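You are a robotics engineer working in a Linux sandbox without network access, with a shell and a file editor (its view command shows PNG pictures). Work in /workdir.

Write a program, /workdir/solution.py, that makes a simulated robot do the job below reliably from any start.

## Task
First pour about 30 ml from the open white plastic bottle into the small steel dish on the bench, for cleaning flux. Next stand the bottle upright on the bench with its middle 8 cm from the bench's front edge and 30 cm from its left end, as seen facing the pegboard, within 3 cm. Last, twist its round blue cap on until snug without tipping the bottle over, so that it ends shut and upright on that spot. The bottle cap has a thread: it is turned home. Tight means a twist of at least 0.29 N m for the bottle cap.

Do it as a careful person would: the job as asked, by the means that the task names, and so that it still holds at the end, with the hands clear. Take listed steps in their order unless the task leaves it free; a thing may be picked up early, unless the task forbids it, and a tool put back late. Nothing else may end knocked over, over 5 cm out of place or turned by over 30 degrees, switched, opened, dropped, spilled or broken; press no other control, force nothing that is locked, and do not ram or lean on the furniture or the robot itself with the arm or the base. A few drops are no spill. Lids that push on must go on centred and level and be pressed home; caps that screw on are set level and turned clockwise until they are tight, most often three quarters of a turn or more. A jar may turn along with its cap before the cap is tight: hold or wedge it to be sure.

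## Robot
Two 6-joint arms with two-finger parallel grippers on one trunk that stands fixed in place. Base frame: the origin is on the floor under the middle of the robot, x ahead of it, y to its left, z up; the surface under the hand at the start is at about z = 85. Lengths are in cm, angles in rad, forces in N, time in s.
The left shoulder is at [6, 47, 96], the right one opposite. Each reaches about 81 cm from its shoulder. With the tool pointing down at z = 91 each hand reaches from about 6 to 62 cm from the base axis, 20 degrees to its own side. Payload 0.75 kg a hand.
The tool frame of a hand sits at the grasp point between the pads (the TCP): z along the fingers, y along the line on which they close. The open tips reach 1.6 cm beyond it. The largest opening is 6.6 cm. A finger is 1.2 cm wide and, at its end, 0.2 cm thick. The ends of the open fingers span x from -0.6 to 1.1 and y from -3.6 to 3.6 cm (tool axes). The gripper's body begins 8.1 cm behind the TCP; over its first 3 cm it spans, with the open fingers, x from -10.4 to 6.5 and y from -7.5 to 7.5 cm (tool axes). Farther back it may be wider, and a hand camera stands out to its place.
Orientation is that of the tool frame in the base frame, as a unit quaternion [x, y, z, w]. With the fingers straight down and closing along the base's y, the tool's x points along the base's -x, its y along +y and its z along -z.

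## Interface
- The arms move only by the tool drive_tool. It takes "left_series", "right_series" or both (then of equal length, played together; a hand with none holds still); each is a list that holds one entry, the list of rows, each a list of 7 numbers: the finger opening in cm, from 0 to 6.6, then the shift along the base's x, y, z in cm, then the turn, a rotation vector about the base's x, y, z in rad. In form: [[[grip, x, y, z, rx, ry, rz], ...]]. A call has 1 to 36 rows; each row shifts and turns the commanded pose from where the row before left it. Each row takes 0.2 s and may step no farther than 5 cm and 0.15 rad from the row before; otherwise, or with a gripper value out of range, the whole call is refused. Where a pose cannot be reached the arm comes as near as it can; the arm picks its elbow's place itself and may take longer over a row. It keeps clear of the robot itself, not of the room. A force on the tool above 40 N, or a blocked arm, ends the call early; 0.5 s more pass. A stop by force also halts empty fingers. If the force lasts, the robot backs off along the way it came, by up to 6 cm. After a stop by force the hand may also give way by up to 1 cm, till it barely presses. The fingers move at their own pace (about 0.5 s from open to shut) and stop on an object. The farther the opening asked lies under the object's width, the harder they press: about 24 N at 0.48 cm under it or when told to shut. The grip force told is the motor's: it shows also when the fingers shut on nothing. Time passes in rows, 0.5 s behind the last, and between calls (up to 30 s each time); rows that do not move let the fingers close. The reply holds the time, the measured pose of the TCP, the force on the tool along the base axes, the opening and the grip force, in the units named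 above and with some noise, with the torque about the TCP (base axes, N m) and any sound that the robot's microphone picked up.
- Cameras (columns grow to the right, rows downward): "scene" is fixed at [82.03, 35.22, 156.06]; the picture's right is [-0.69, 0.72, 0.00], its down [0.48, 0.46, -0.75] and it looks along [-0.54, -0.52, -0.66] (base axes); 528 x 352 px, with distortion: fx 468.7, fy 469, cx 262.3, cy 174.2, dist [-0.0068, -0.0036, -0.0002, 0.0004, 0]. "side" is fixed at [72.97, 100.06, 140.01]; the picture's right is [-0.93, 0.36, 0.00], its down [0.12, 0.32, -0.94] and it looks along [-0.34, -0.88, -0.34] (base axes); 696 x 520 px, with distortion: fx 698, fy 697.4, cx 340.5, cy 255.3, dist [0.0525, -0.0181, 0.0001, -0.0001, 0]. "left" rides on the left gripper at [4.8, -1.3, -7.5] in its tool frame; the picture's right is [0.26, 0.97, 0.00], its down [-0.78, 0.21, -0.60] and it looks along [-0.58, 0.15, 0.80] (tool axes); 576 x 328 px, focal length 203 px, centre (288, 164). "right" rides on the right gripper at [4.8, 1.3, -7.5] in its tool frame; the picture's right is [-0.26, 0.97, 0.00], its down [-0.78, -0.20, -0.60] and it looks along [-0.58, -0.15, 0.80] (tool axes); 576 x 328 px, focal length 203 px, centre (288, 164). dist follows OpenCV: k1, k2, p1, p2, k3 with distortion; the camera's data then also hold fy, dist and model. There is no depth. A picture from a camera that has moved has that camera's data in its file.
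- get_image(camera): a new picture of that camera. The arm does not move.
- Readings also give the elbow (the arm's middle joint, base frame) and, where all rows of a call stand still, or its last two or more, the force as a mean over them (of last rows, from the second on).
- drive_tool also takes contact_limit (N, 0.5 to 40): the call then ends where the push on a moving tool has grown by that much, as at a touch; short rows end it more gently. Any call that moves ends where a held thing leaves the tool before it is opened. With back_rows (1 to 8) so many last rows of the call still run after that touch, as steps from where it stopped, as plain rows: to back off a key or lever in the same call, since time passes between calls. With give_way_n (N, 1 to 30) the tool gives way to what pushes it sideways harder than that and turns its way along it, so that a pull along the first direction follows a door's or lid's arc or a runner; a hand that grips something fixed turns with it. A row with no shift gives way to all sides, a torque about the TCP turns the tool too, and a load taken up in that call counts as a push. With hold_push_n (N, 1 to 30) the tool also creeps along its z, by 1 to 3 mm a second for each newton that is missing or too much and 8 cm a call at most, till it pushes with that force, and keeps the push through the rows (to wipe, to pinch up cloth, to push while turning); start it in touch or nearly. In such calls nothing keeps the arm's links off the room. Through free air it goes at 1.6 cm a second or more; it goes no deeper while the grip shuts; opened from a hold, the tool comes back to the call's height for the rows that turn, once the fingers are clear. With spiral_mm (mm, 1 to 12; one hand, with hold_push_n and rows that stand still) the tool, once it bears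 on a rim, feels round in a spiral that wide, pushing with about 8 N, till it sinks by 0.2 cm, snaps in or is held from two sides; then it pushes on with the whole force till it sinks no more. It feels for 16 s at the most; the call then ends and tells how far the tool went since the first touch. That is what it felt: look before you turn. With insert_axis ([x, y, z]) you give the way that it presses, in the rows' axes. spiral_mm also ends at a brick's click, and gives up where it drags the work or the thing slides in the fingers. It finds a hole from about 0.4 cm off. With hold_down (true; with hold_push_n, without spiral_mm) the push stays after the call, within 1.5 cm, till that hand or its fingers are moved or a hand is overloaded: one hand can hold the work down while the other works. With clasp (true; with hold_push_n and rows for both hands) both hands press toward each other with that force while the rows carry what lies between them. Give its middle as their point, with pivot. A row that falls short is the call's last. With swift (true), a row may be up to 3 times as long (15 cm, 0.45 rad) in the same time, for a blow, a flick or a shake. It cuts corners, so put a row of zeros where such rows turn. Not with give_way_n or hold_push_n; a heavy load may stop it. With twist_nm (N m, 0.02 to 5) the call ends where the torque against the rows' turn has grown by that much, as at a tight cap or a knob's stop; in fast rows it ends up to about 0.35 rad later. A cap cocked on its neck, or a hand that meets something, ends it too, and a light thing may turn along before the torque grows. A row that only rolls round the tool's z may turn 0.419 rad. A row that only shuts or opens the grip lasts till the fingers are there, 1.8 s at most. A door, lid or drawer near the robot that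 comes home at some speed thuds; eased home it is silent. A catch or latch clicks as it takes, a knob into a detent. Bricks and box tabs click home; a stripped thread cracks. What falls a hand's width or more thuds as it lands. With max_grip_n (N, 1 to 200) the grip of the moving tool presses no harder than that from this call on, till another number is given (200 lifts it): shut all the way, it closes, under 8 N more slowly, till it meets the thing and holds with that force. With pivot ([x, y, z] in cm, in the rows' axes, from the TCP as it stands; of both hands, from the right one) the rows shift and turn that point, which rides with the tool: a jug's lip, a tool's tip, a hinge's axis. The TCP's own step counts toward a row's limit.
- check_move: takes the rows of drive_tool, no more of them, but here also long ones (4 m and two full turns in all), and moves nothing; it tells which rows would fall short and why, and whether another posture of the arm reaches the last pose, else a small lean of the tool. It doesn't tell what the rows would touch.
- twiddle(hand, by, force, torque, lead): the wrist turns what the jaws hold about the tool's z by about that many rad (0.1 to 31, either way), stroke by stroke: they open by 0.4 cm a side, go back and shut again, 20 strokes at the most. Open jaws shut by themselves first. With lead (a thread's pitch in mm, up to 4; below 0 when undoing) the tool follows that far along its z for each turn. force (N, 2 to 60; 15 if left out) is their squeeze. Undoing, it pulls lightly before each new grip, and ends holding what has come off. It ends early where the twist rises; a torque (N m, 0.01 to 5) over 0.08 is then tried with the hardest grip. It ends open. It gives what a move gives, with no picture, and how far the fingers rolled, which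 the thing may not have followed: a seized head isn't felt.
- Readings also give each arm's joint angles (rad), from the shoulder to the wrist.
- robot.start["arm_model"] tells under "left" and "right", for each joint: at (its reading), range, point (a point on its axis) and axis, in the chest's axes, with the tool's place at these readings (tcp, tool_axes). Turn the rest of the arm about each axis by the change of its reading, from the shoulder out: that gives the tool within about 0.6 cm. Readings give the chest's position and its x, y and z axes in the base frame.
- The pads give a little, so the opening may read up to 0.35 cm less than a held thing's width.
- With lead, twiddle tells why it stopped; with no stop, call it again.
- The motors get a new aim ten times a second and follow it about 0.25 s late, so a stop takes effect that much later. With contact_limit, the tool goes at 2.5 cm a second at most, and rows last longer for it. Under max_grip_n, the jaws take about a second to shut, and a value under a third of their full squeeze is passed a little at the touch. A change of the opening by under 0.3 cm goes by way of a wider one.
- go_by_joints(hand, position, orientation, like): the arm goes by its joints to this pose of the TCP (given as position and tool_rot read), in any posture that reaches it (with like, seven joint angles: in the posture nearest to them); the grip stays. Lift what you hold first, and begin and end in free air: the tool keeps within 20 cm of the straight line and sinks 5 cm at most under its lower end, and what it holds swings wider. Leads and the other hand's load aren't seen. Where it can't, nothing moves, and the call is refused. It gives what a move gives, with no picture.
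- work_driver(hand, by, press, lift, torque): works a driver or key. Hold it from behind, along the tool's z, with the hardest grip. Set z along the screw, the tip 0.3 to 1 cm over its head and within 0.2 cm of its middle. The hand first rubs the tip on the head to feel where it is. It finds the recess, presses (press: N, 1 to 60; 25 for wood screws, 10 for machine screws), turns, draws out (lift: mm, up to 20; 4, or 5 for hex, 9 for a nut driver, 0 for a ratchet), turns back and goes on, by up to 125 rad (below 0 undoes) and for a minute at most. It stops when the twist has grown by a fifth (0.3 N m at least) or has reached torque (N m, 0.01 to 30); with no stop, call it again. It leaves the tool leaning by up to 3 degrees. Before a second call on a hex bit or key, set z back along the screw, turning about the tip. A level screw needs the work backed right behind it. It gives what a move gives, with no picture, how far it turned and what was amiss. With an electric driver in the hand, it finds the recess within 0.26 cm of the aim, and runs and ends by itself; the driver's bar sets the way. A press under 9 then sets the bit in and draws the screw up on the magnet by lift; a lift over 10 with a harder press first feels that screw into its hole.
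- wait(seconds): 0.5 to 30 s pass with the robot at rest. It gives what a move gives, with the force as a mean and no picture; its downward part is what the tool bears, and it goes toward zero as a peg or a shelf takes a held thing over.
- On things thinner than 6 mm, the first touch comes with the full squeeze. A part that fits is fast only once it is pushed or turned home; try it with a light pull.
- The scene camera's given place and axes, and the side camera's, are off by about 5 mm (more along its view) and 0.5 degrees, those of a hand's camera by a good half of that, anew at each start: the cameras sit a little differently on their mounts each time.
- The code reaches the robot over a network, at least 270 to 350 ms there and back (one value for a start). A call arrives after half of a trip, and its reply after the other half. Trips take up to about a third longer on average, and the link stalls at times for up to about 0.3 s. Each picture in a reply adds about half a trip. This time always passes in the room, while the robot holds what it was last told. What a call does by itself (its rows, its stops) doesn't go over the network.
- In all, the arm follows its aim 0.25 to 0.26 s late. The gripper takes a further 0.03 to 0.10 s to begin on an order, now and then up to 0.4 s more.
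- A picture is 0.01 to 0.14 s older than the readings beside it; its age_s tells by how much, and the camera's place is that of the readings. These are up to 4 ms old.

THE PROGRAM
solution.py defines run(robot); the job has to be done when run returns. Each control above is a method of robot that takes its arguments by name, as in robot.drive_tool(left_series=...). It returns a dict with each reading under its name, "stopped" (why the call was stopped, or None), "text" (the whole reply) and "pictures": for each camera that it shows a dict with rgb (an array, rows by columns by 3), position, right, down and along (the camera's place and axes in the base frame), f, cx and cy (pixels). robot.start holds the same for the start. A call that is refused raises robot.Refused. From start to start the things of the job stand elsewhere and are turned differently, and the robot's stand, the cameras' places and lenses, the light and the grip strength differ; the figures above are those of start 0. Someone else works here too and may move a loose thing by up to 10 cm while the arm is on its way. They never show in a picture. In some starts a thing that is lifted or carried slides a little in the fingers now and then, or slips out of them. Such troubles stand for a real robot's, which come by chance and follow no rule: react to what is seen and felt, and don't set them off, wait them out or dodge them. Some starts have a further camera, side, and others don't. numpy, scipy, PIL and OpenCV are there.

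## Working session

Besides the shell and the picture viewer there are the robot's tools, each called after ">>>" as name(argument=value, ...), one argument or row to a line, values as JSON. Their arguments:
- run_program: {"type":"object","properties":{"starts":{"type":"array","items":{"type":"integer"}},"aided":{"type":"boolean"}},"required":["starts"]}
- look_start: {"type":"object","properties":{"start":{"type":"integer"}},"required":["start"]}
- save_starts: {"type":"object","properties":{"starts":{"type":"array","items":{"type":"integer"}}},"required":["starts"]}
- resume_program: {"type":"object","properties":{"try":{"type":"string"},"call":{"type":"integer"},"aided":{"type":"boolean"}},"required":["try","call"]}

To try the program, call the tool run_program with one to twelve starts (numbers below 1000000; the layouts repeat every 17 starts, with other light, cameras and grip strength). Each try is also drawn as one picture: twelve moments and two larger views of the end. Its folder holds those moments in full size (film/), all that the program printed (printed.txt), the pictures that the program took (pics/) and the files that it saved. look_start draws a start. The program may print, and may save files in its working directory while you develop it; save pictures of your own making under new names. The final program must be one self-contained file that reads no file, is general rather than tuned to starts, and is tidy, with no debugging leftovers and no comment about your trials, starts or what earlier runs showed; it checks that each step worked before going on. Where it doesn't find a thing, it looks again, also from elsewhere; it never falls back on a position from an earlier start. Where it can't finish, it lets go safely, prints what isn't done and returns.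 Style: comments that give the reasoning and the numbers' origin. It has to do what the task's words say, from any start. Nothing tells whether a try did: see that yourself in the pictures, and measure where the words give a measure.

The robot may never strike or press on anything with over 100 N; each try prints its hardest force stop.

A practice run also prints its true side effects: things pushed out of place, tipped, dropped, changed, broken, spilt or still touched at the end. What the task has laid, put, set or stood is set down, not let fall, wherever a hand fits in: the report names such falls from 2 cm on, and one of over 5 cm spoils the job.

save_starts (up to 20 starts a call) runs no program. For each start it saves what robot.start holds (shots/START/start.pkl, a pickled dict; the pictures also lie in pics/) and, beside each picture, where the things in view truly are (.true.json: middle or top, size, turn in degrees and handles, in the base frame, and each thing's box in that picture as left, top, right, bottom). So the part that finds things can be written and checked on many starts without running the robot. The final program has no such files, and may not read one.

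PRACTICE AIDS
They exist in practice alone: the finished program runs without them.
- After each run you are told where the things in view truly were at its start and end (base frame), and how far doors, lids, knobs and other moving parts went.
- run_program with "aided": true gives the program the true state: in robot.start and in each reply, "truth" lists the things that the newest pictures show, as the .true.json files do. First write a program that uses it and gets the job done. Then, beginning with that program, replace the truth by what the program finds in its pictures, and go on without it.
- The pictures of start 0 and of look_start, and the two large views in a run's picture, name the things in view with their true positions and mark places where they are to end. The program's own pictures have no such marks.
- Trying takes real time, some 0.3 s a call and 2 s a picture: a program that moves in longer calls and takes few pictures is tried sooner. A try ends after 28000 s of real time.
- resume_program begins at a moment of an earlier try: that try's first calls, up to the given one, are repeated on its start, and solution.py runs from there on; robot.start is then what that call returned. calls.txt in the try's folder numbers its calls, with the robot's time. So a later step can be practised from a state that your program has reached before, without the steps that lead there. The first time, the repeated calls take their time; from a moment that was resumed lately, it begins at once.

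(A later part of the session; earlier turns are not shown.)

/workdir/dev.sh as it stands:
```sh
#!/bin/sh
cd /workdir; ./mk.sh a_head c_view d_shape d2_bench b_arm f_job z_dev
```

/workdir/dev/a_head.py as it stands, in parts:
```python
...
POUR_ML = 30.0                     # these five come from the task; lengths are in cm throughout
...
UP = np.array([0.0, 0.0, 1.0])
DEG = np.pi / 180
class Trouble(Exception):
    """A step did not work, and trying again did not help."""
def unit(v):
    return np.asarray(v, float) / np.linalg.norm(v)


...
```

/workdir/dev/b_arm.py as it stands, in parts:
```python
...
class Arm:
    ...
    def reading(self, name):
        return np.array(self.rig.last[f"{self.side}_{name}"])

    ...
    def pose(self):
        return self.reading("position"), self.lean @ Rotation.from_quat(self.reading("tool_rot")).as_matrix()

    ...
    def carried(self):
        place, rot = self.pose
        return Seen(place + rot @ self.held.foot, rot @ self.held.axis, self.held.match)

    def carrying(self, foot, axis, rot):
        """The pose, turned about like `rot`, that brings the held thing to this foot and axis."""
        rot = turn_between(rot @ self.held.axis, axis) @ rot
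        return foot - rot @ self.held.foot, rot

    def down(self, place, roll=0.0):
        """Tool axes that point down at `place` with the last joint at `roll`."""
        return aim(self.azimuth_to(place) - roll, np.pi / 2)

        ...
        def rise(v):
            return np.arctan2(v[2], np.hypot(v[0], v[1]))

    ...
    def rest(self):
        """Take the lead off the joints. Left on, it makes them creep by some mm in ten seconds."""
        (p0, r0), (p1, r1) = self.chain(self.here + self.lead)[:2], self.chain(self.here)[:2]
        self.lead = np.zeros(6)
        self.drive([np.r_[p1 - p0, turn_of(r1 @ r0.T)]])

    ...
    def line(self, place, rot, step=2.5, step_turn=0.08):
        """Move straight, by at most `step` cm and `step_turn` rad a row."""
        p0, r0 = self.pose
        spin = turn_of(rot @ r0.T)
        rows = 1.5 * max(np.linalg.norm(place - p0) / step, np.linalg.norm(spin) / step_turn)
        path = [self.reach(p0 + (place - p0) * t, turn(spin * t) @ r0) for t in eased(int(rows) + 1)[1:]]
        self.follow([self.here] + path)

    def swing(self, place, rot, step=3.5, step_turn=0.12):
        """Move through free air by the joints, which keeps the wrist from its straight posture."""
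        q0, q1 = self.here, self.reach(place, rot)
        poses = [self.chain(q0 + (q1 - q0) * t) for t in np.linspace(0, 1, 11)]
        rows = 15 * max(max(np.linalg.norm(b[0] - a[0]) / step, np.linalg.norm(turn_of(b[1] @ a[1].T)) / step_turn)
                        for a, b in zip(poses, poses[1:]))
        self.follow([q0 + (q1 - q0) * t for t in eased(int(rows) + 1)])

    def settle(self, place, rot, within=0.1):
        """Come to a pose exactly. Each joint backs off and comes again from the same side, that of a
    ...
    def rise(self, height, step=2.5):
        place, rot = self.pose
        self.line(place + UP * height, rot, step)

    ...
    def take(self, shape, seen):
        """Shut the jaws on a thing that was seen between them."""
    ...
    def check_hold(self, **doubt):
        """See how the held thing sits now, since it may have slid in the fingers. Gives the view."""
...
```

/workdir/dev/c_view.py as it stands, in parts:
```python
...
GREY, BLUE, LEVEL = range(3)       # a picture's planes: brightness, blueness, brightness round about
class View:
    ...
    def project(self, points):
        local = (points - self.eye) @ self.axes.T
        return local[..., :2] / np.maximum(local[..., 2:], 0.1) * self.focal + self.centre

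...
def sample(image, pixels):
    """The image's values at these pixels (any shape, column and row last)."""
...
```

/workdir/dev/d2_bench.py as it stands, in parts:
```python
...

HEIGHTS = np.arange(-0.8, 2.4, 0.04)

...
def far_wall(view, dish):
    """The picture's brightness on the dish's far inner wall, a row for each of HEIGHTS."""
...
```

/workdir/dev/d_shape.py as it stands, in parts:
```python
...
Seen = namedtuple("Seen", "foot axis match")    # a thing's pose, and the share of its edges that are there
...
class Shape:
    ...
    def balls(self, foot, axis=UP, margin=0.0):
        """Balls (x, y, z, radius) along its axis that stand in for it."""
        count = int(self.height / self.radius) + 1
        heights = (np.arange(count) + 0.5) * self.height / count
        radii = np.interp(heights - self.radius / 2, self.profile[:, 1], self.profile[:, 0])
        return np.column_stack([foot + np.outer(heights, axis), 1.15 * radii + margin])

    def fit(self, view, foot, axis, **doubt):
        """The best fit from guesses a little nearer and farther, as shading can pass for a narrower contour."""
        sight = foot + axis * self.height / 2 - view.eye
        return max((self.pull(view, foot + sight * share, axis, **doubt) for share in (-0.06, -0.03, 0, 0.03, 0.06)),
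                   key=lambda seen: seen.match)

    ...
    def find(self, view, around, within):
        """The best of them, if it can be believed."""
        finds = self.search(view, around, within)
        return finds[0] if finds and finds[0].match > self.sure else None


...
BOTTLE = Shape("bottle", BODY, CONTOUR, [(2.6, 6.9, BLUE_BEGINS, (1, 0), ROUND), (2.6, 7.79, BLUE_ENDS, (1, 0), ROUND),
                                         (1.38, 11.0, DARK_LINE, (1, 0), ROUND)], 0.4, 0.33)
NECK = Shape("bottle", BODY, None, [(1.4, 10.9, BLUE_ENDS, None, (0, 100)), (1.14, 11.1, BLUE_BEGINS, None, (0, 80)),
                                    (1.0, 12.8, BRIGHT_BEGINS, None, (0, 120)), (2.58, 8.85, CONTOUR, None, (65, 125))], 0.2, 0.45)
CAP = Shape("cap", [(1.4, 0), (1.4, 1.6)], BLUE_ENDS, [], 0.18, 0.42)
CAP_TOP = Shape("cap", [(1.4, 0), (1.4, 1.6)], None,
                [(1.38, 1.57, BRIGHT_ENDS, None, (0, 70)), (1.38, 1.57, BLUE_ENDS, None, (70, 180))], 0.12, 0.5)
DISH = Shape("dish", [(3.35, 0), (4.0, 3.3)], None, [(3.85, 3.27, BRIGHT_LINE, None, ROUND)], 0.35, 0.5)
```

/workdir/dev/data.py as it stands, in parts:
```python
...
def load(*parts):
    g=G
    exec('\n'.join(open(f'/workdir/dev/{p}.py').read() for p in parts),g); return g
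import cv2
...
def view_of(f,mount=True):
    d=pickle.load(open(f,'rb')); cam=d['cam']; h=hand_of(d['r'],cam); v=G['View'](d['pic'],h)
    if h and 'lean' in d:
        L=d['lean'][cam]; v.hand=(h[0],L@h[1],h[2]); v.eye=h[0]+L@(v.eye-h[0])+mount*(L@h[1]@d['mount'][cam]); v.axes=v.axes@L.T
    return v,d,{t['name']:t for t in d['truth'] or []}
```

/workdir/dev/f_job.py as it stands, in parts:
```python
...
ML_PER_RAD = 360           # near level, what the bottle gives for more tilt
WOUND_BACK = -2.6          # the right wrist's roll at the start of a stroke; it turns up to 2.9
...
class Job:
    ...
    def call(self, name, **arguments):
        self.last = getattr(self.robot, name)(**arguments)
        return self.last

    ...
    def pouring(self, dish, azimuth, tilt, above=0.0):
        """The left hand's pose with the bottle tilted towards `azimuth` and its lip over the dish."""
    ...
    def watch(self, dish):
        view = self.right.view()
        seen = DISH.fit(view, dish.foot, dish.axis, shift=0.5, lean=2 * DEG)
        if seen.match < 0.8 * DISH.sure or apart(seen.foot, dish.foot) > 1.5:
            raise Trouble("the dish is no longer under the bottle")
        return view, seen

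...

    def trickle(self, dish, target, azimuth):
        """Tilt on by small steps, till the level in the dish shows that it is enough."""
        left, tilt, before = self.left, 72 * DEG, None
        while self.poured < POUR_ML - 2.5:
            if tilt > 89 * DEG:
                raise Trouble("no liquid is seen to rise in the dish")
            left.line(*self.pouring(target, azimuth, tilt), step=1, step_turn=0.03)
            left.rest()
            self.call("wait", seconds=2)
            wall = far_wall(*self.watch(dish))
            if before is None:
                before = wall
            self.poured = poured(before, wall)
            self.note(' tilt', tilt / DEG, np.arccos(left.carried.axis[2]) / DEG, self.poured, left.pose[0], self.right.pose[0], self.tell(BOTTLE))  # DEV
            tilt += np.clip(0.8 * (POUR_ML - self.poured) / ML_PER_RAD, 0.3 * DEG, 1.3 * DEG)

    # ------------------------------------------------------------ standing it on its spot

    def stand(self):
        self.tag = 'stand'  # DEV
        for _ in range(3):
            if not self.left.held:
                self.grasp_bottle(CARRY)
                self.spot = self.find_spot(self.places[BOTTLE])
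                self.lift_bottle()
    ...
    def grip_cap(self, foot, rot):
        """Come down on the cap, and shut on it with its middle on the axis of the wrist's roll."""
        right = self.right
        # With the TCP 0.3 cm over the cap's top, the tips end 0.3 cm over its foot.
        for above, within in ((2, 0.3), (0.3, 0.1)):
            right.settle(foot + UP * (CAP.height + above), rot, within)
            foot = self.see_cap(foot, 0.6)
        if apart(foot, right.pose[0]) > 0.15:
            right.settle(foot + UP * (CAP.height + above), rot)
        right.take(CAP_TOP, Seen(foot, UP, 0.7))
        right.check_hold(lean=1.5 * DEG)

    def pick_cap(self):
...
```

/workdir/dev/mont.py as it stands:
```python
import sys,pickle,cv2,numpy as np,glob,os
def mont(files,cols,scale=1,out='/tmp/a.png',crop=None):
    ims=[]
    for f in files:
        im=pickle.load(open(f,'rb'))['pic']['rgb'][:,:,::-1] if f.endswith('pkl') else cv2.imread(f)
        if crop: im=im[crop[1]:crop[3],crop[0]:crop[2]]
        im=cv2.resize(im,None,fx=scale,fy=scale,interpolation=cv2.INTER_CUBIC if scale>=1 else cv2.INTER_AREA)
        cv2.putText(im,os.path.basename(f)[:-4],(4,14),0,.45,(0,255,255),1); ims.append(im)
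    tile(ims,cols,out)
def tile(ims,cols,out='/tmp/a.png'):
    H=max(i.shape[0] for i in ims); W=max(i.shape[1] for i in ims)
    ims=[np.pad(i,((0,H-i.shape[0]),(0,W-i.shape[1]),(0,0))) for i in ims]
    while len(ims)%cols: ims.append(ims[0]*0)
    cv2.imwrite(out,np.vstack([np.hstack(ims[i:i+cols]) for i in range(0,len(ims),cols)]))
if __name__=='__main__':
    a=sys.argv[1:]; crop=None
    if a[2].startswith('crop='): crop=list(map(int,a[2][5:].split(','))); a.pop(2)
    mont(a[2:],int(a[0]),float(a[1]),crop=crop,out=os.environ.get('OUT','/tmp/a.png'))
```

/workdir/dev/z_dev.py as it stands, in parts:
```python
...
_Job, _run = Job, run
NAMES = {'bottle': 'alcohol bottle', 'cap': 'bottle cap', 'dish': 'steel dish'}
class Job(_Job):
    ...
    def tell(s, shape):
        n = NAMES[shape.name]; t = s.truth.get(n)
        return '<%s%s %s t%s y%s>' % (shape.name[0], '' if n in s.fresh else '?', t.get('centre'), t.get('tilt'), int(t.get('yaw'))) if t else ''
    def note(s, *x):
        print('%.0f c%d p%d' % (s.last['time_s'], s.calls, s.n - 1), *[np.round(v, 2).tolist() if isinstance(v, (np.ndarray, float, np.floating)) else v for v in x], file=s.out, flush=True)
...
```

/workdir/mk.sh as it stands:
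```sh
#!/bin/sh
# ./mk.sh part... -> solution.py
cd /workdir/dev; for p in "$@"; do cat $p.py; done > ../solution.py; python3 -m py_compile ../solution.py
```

View /tmp/a.png

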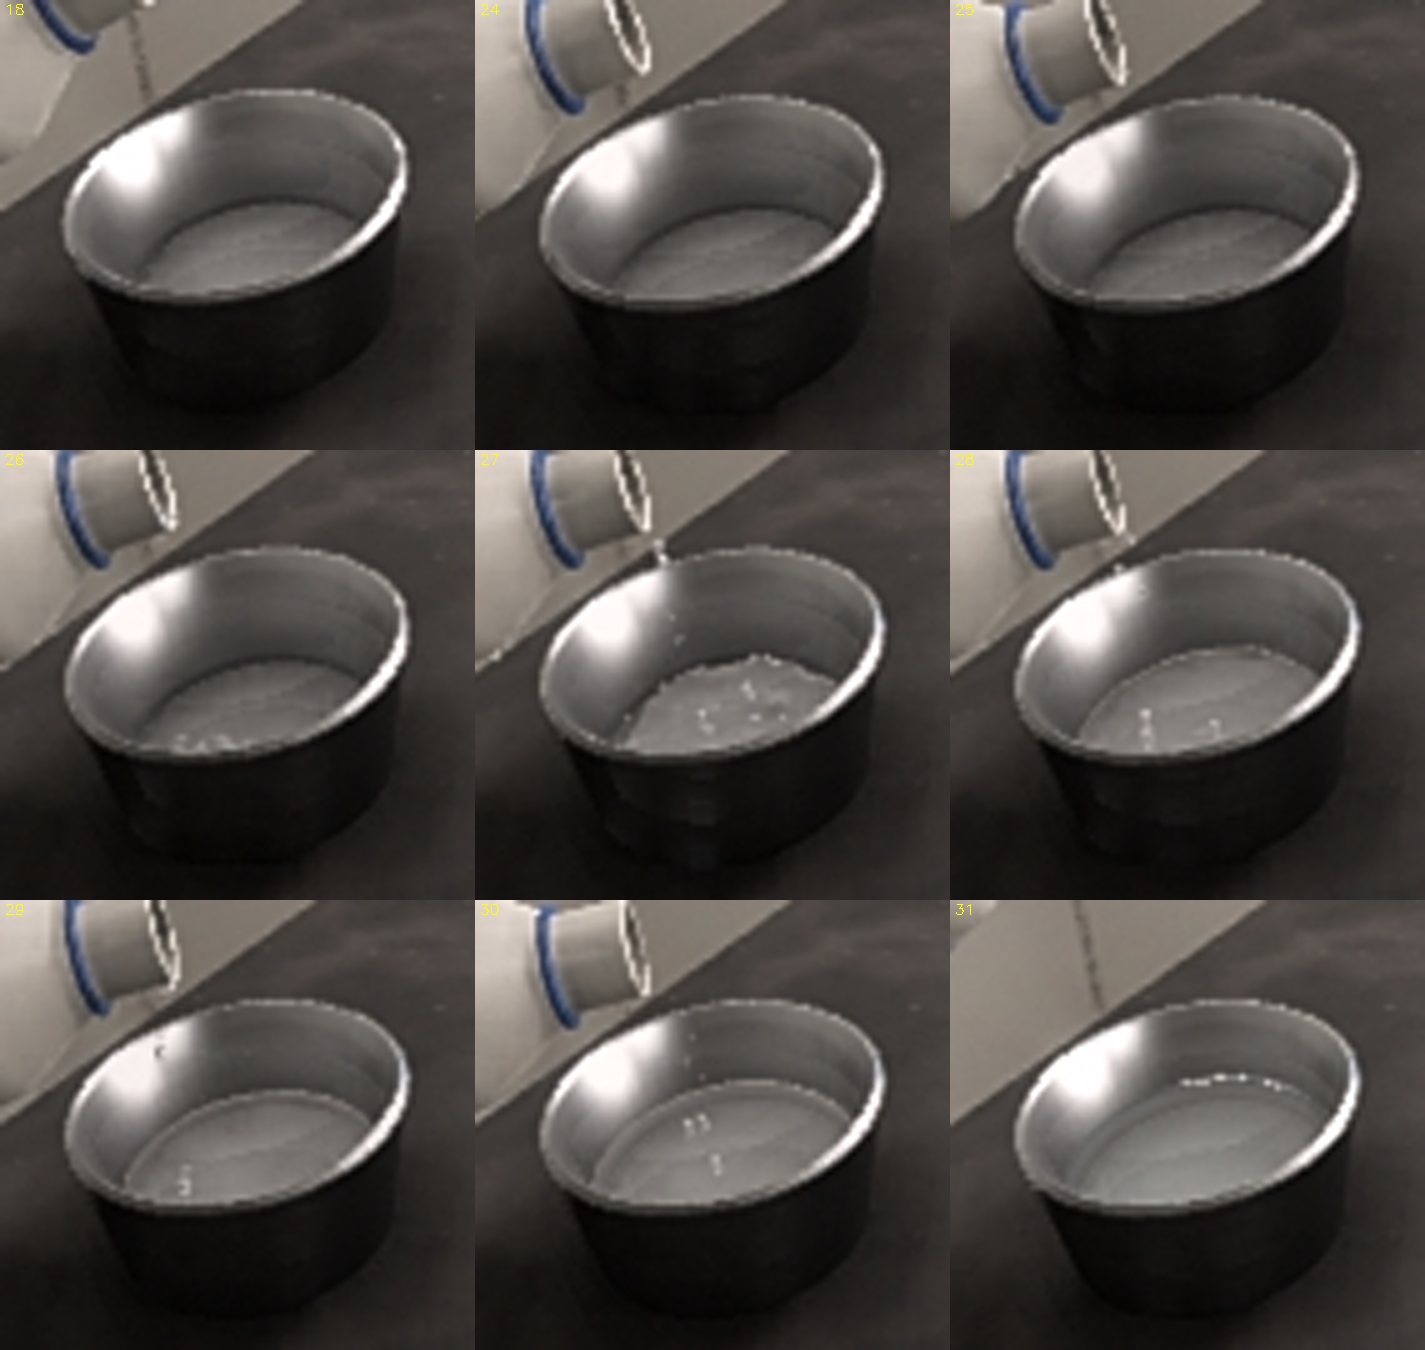

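```bash
cd /workdir && rm -f /tmp/a.png; cat > dev/lv.py <<'E'
import sys; sys.path.insert(0,'/workdir/dev')
from data import *
from mont import tile
g=load('a_head','c_view','d_shape','d2_bench'); globals().update({k:v for k,v in g.items() if k[0]!='_'})
def series(run,tag='pour'):
    out=[]; dish=None
    for f in sorted(glob.glob(f'{run}/p*_right_{tag}.pkl')):
        v,d,T=view_of(f)
        if dish is None: dish=DISH.find(v,np.array(T['steel dish']['centre']),5)
        dish=DISH.fit(v,dish.foot,dish.axis,shift=.5,lean=2*DEG)
        out.append((f,v,dish,T,d))
    return out
if __name__=='__main__':
    S=series(sys.argv[1]); ims=[]; prof=[]
    for f,v,dish,T,d in S:
        w=far_wall(v,dish); print(f[-22:],dish.foot.round(2),(dish.axis[:2]/DEG).round(1),round(dish.match,2),T['alcohol bottle']['tilt'])
        im=cv2.resize(np.clip(w[::-1]*1.4,0,255).astype(np.uint8),None,fx=2.4,fy=4,interpolation=cv2.INTER_LINEAR); im=cv2.cvtColor(im,cv2.COLOR_GRAY2BGR)
        p=np.median(w,axis=1); pl=np.zeros_like(im)
        for h in (0,.5,1,1.5): y=int((HEIGHTS[-1]-h)/.04*4+2); cv2.line(pl,(0,y),(99,y),(60,60,60))
        pts=np.c_[(p-np.median(p))*2+50,(np.arange(len(p))[::-1]+.5)*4].astype(np.int32); cv2.polylines(pl,[pts],False,(0,255,255))
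        ims.append(np.vstack([im,pl]))
    tile(ims,14)
E
python3 dev/lv.py runs/019_start0
```

```text
t0/p018_right_pour.pkl [37.55 10.85 85.28] [ 1.2 -0.2] 0.65 69
t0/p019_right_pour.pkl [37.61 10.9  85.23] [-0.4 -0.2] 0.66 71
t0/p020_right_pour.pkl [37.63 10.91 85.2 ] [-0.5 -0.3] 0.64 72
t0/p021_right_pour.pkl [37.73 11.04 85.15] [ 0.3 -0.8] 0.63 73
t0/p022_right_pour.pkl [37.74 11.05 85.13] [ 0.7 -0.7] 0.66 74
t0/p023_right_pour.pkl [37.78 11.1  85.11] [ 0.7 -1. ] 0.65 76
t0/p024_right_pour.pkl [37.63 10.93 85.25] [ 1.2 -0.5] 0.64 77
t0/p025_right_pour.pkl [37.85 11.14 85.09] [ 0.8 -0.9] 0.64 78
t0/p026_right_pour.pkl [37.75 11.05 85.15] [ 0.8 -0.6] 0.65 79
t0/p027_right_pour.pkl [37.74 11.04 85.16] [ 0.9 -0.5] 0.63 81
t0/p028_right_pour.pkl [37.9  11.18 85.04] [ 0.8 -1. ] 0.64 82
t0/p029_right_pour.pkl [37.83 11.09 85.1 ] [ 0.9 -0.9] 0.64 83
t0/p030_right_pour.pkl [37.81 11.08 85.12] [ 1.  -0.8] 0.64 85
t0/p031_right_pour.pkl [38.03 11.28 84.95] [ 0.6 -1.6] 0.64 57
```

View /tmp/a.png

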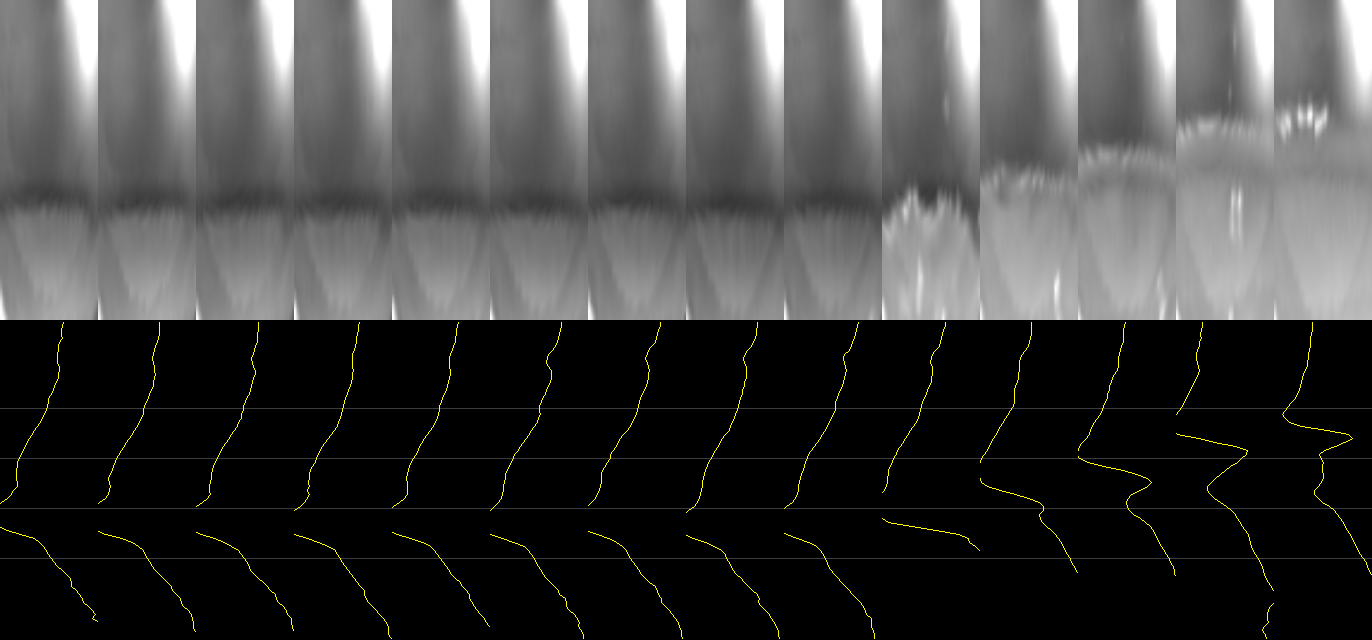

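```bash
cd /workdir && rm -f /tmp/a.png; python3 dev/mont.py 2 1.25 runs/019_start0/p047_left_steady.pkl runs/019_start0/p056_left_end.pkl runs/019_start0/p049_right_seat.pkl runs/019_start0/p050_right_seat.pkl runs/019_start0/p052_right_seat.pkl runs/019_start0/p055_right_end.pkl; grep -n "" runs/019_start0/notes.txt | sed -n '/mouth/,$p' | cut -c1-230 | head -40
```

```text
58:267 c146 p48  mouth [35.1, -8.98, 97.79] [0.36, -1.21] 0.76 cap [35.97, -8.47, 104.79] <c [35.7, -8.7, 105.9] t4 y-79> <b [34.8, -9.5, 91.4] t0 y79>
59:272 c148 p48    settle right [-0.04, 0.06, 0.04] [-0.08, -0.13, -0.01]
60:272 c149 p49   hold right [-0.18, -0.03, 1.97] [0.04, 0.04, -1.0] 0.82 <c [34.8, -9.2, 101.6] t3 y-79>
61:272 c149 p49  mouth [35.22, -9.17, 97.71] [0.76, -1.25] 0.74 cap [35.07, -9.06, 100.46] <c [34.8, -9.2, 101.6] t3 y-79> <b [34.8, -9.5, 91.4] t0 y79>
62:276 c151 p49    settle right [-0.01, 0.01, 0.06] [-0.07, -0.07, 0.23]
63:279 c153 p50   hold right [-0.23, -0.01, 1.97] [0.04, 0.04, -1.0] 0.83 <c [35.0, -9.4, 98.7] t3 y-79>
64:279 c153 p50  depth [-0.06, 0.03, 0.22] <c [35.0, -9.4, 98.7] t3 y-79> <b [34.9, -9.5, 91.4] t0 y79>
65:288 c154 p50   ! drive_tool stopped in row 8 (right hand): it sank and bears again, or is held from two sides; the commanded pose is now the measured one {'the right tool went since the first touch': [0.27, 0.17, -0.64]}
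66:288 c155 p51   hold right [-0.26, -0.05, 1.67] [0.39, 0.04, -0.92] 0.75 <c [35.3, -9.1, 98.2] t22 y-80>
67:288 c155 p51  depth [-0.28, -0.18, 0.57] <c [35.3, -9.1, 98.2] t22 y-80> <b [34.9, -9.4, 91.4] t0 y79>
68:298 c156 p51   ! drive_tool stopped in row 28 (right hand): the torque grew by the amount asked; the commanded pose is now the measured one {}
69:298 c156 p51  roll True -1.22 -0.09 [35.93, -9.19, 98.49] 2.59 <c [35.7, -9.2, 97.9] t21 y-153> <b [35.4, -9.1, 91.5] t2 y80>
70:299 c157 p51  snug -1.21 0.11 2.59 <c [35.7, -9.2, 97.9] t21 y-154>
71:300 c158 p51  snug -1.18 0.12 2.59 <c [35.7, -9.2, 97.9] t21 y-155>
72:301 c159 p51  snug -1.16 0.1 2.59 <c [35.7, -9.2, 97.9] t21 y-157>
73:302 c160 p51  snug -1.13 0.11 2.59 <c [35.7, -9.2, 97.9] t21 y-158>
74:303 c161 p51  snug -1.11 0.1 2.59 <c [35.8, -9.2, 97.9] t21 y-160>
75:304 c162 p51  snug -1.08 0.14 2.59 <c [35.8, -9.2, 97.9] t21 y-161>
76:305 c163 p51  snug -1.06 0.04 2.59 <c [35.8, -9.2, 97.9] t21 y-163>
77:306 c164 p51  snug -1.03 0.06 2.59 <c [35.8, -9.2, 97.9] t22 y-164>
78:307 c165 p51  snug -1.0 0.04 2.59 <c [35.8, -9.2, 98.0] t22 y-166>
79:308 c166 p51  snug -0.98 -0.01 2.59 <c [35.8, -9.2, 98.0] t22 y-167>
80:314 c167 p51   ! drive_tool stopped in row 19 (right hand): the torque grew by the amount asked; the commanded pose is now the measured one {}
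81:314 c167 p51  roll True -0.12 0.01 [35.9, -9.1, 98.52] 2.6 <c [35.9, -9.0, 97.9] t22 y148> <b [35.8, -8.9, 91.5] t3 y80>
82:316 c168 p51  snug -0.12 0.28 2.6 <c [35.9, -9.0, 97.9] t22 y147>
83:316 c169 p51  snug -0.1 0.21 2.6 <c [35.9, -9.0, 98.0] t22 y146>
84:318 c170 p51  snug -0.06 0.17 2.6 <c [35.9, -9.0, 98.0] t23 y144>
85:319 c171 p51  snug -0.04 0.15 2.6 <c [35.9, -9.0, 98.0] t23 y143>
86:320 c172 p51  snug -0.01 0.03 2.6 <c [35.9, -9.0, 98.0] t23 y141>
87:321 c173 p51  snug 0.02 0.13 2.6 <c [35.9, -9.0, 98.0] t23 y140>
88:322 c174 p51  snug 0.04 0.09 2.6 <c [35.9, -9.0, 98.1] t23 y138>
89:323 c175 p51  snug 0.06 0.01 2.6 <c [35.9, -8.9, 98.1] t23 y137>
90:324 c176 p51  snug 0.1 0.08 2.6 <c [35.9, -8.9, 98.1] t24 y135>
91:325 c177 p51  snug 0.12 0.02 2.6 <c [35.9, -8.9, 98.1] t24 y134>
92:333 c178 p51   ! drive_tool stopped in row 27 (right hand): the torque grew by the amount asked; the commanded pose is now the measured one {}
93:333 c178 p51  roll True 1.37 0.0 [35.78, -8.58, 98.58] 2.59 <c [35.9, -8.8, 98.0] t27 y65> <b [36.0, -8.9, 91.5] t3 y80>
94:334 c179 p51  snug 1.39 -0.01 2.59 <c [35.9, -8.7, 98.0] t27 y64>
95:335 c180 p51  snug 1.41 0.04 2.59 <c [35.9, -8.7, 98.0] t27 y62>
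96:336 c181 p51  snug 1.44 0.01 2.59 <c [35.9, -8.7, 98.1] t27 y61>
97:337 c182 p51  snug 1.46 0.02 2.59 <c [35.9, -8.7, 98.1] t27 y60>
```

View /tmp/a.png

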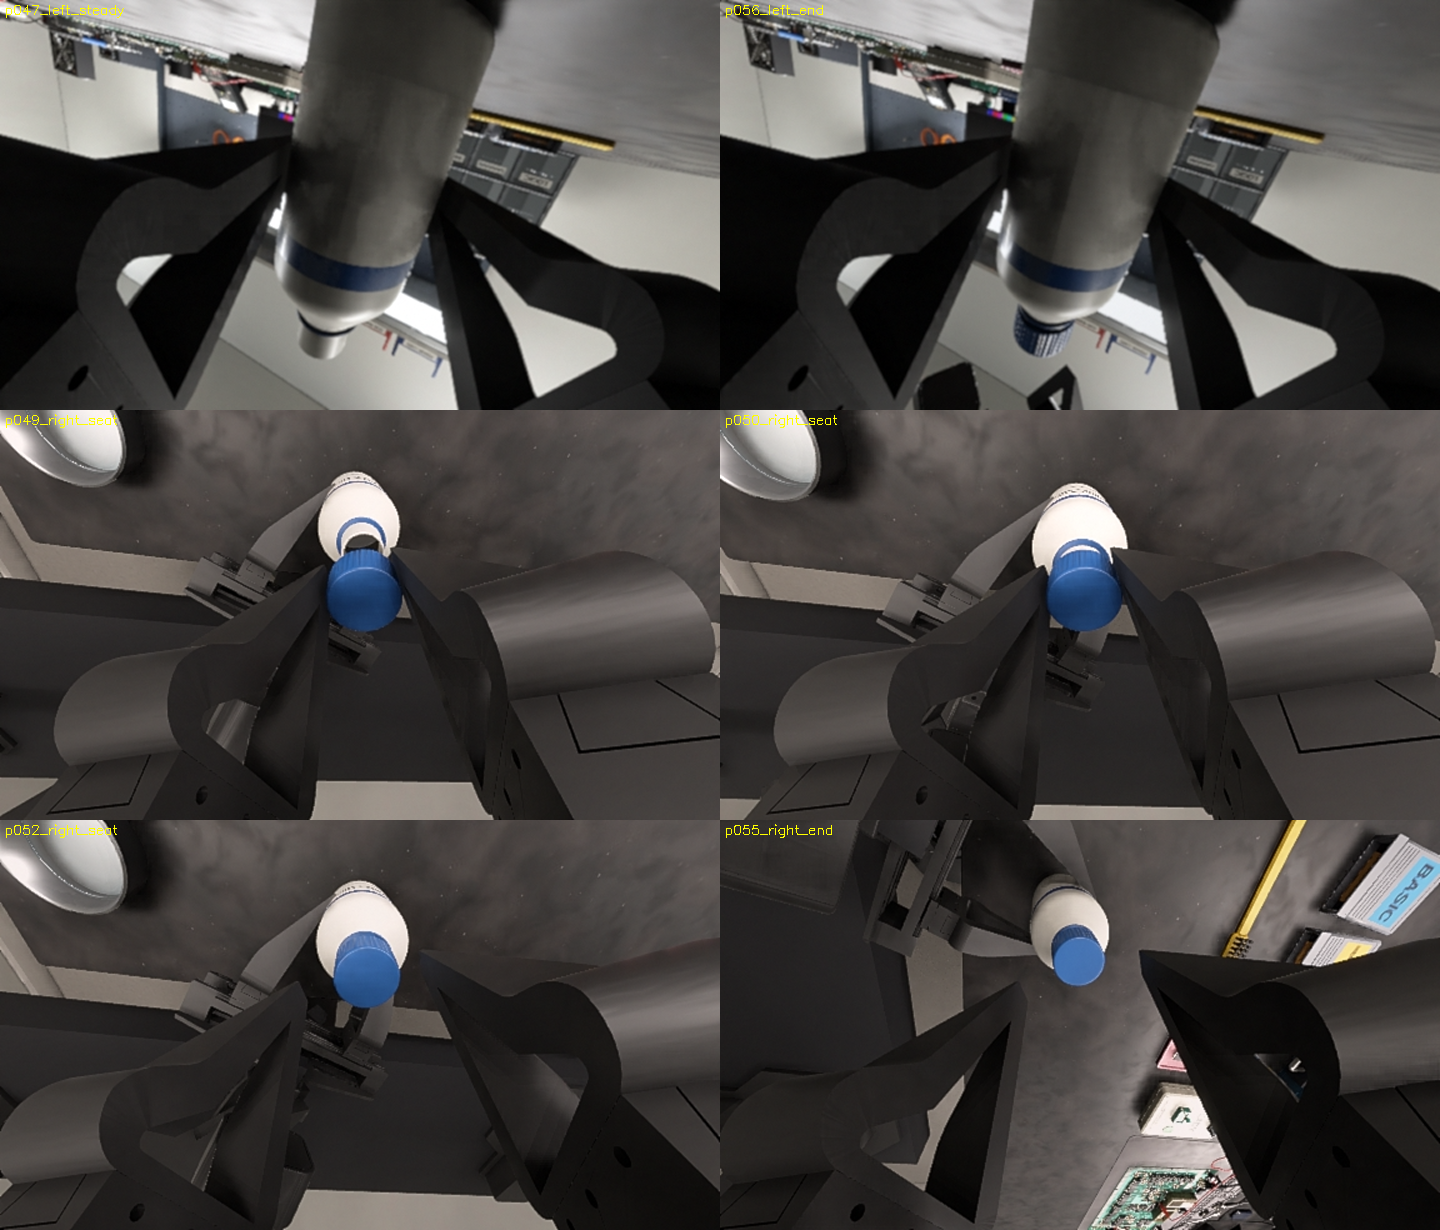

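```bash
cd /workdir && python3 - <<'E'
import re
p='dev/d2_bench.py'; s=open(p).read()
s=s[:s.index('HEIGHTS = np.arange')]+'''HEIGHTS = np.arange(-0.3, 2.4, 0.03)


def inner_radius(height):
    return 3.2 + 0.18 * height


def far_wall(view, dish):
    """The picture's brightness on the dish's far inner wall, a row for each of HEIGHTS."""
    away = unit(np.cross(np.cross(dish.axis, dish.foot - view.eye), dish.axis))
    angles = np.linspace(-50, 50, 41)[:, None] * DEG
    radial = np.cos(angles) * away + np.sin(angles) * np.cross(dish.axis, away)
    points = dish.foot + inner_radius(HEIGHTS)[:, None, None] * radial + HEIGHTS[:, None, None] * dish.axis
    return sample(view.planes, view.project(points))[..., GREY]


def level_in(view, dish):
    """The height at which the bare wall ends: at the floor's seam, or at the liquid's edge."""
    wall = np.log(far_wall(view, dish) + 15)
    step = np.median(wall[:-8] - wall[8:], axis=1)
    return HEIGHTS[4 + np.argmax(step)]


def volume(dry, level):
    return np.pi * inner_radius((dry + level) / 2) ** 2 * (level - dry)
'''
open(p,'w').write(s)
p='dev/f_job.py'; s=open(p).read()
a=s.index('    def trickle'); b=s.index('    # ------------------------------------------------------------ standing it')
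s=s[:a]+'''    def trickle(self, dish, target, azimuth):
        """Tilt on by small steps, till the level in the dish shows that it is enough."""
        left, tilt = self.left, 72 * DEG
        dry = level_in(*self.watch(dish))
        while self.poured < POUR_ML - 2.5:
            if tilt > 95 * DEG:
                raise Trouble("no liquid is seen to rise in the dish")
            left.line(*self.pouring(target, azimuth, tilt), step=1, step_turn=0.03)
            left.rest()
            self.call("wait", seconds=2.5)
            self.poured = volume(dry, level_in(*self.watch(dish)))
            self.note(' tilt', tilt / DEG, np.arccos(left.carried.axis[2]) / DEG, dry, self.poured, self.tell(BOTTLE))  # DEV
            tilt += np.clip(0.6 * (POUR_ML - self.poured) / ML_PER_RAD, 0.3 * DEG, 1.5 * DEG)

'''+s[b:]
s=s.replace("seen = DISH.fit(view, dish.foot, dish.axis, shift=0.5, lean=2 * DEG)","seen = DISH.fit(view, dish.foot, dish.axis, shift=0.5, lean=0.2 * DEG)")
open(p,'w').write(s)
E
cat > dev/x_seat.py <<'E'


def seat_cap(self):
    right = self.right
    rng = np.random.default_rng(int(abs(self.spot[0]) * 1000))
    mouth = self.left.carried.foot + UP * BOTTLE.height
    rot = right.down(mouth, WOUND_BACK)
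    axis0 = unit(self.pick_axis * [1, 0, 1])

    def hold():
        right.held = Seen(right.held.foot + (right.held.axis - axis0) * 1.6, axis0, right.held.match)
        return right.check_hold(lean=0.1 * DEG)

    def over(height, off=0):
        return right.carrying(mouth + off + UP * height, UP, rot)

    def see_mouth(within):
        view = hold()
        view.screens = list(CAP.balls(*right.carried[:2], margin=0.3))
        seen = NECK.find(view, mouth, within)
        seen = seen and NECK.fit(view, seen.foot + (seen.axis - UP) * 11.5, UP, lean=1.5 * DEG)
        self.note(' mouth', seen.foot + seen.axis * BOTTLE.height, seen.axis[:2] / DEG, seen.match, 'cap', right.carried.foot, self.tell(CAP), self.tell(BOTTLE))
        return seen.foot + seen.axis * BOTTLE.height

    self.tag = 'high'
    right.swing(*over(8), step_turn=0.14)
    right.rest()
    mouth = see_mouth(4)
    right.settle(*over(2.8), within=0.15)
    mouth = see_mouth(1.5)
    good = []
    for k in range(9):
        off = (np.mean(good, axis=0) if good else 0) + np.r_[rng.normal(0, 0.07, 2), 0] * (k > 0)
        right.settle(*over(0.7, off), within=0.07)
        self.tag = 'hover'; hold(); self.left.view() if k < 2 else None
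        start = right.pose[0]; zs = []
        for count in range(7):
            before = right.pose[0][2]
            right.rise(-0.3)
            zs.append(np.r_[right.pose[0] - start, right.reading('wrist_force')[2]])
            if count and before - right.pose[0][2] < 0.1:
                break
        depth = mouth[2] - right.carried.foot[2]
        self.tag = 'in' if depth > 0.55 else 'rim'; hold()
        at = (right.carried.foot - mouth) * [1, 1, 0]
        self.note(' touch', self.tag, off, at, depth, np.array(zs)[:, 2], np.array(zs)[:, 3], zs[-1][:2], self.tell(CAP), self.tell(BOTTLE))
        if depth > 0.55:
            good.append(at)
        right.rise(0.6 * count if depth > 0.55 else 1.2, step=0.6)
    self.tag = 'high'
    right.settle(*over(2.8), within=0.15)
    see_mouth(1.5)
    raise Trouble('experiment over')
Job.seat_cap = seat_cap
E
python3 - <<'E'
p='/workdir/dev/f_job.py'; s=open(p).read()
s=s.replace("""        right.take(CAP_TOP, Seen(foot, UP, 0.7))
""","""        right.take(CAP_TOP, Seen(foot, UP, 0.7))
        self.pick_axis = right.held.axis  # DEV
""")
open(p,'w').write(s)
E
./mk.sh a_head c_view d_shape d2_bench b_arm f_job x_seat z_dev
```

```text
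(no output)
```

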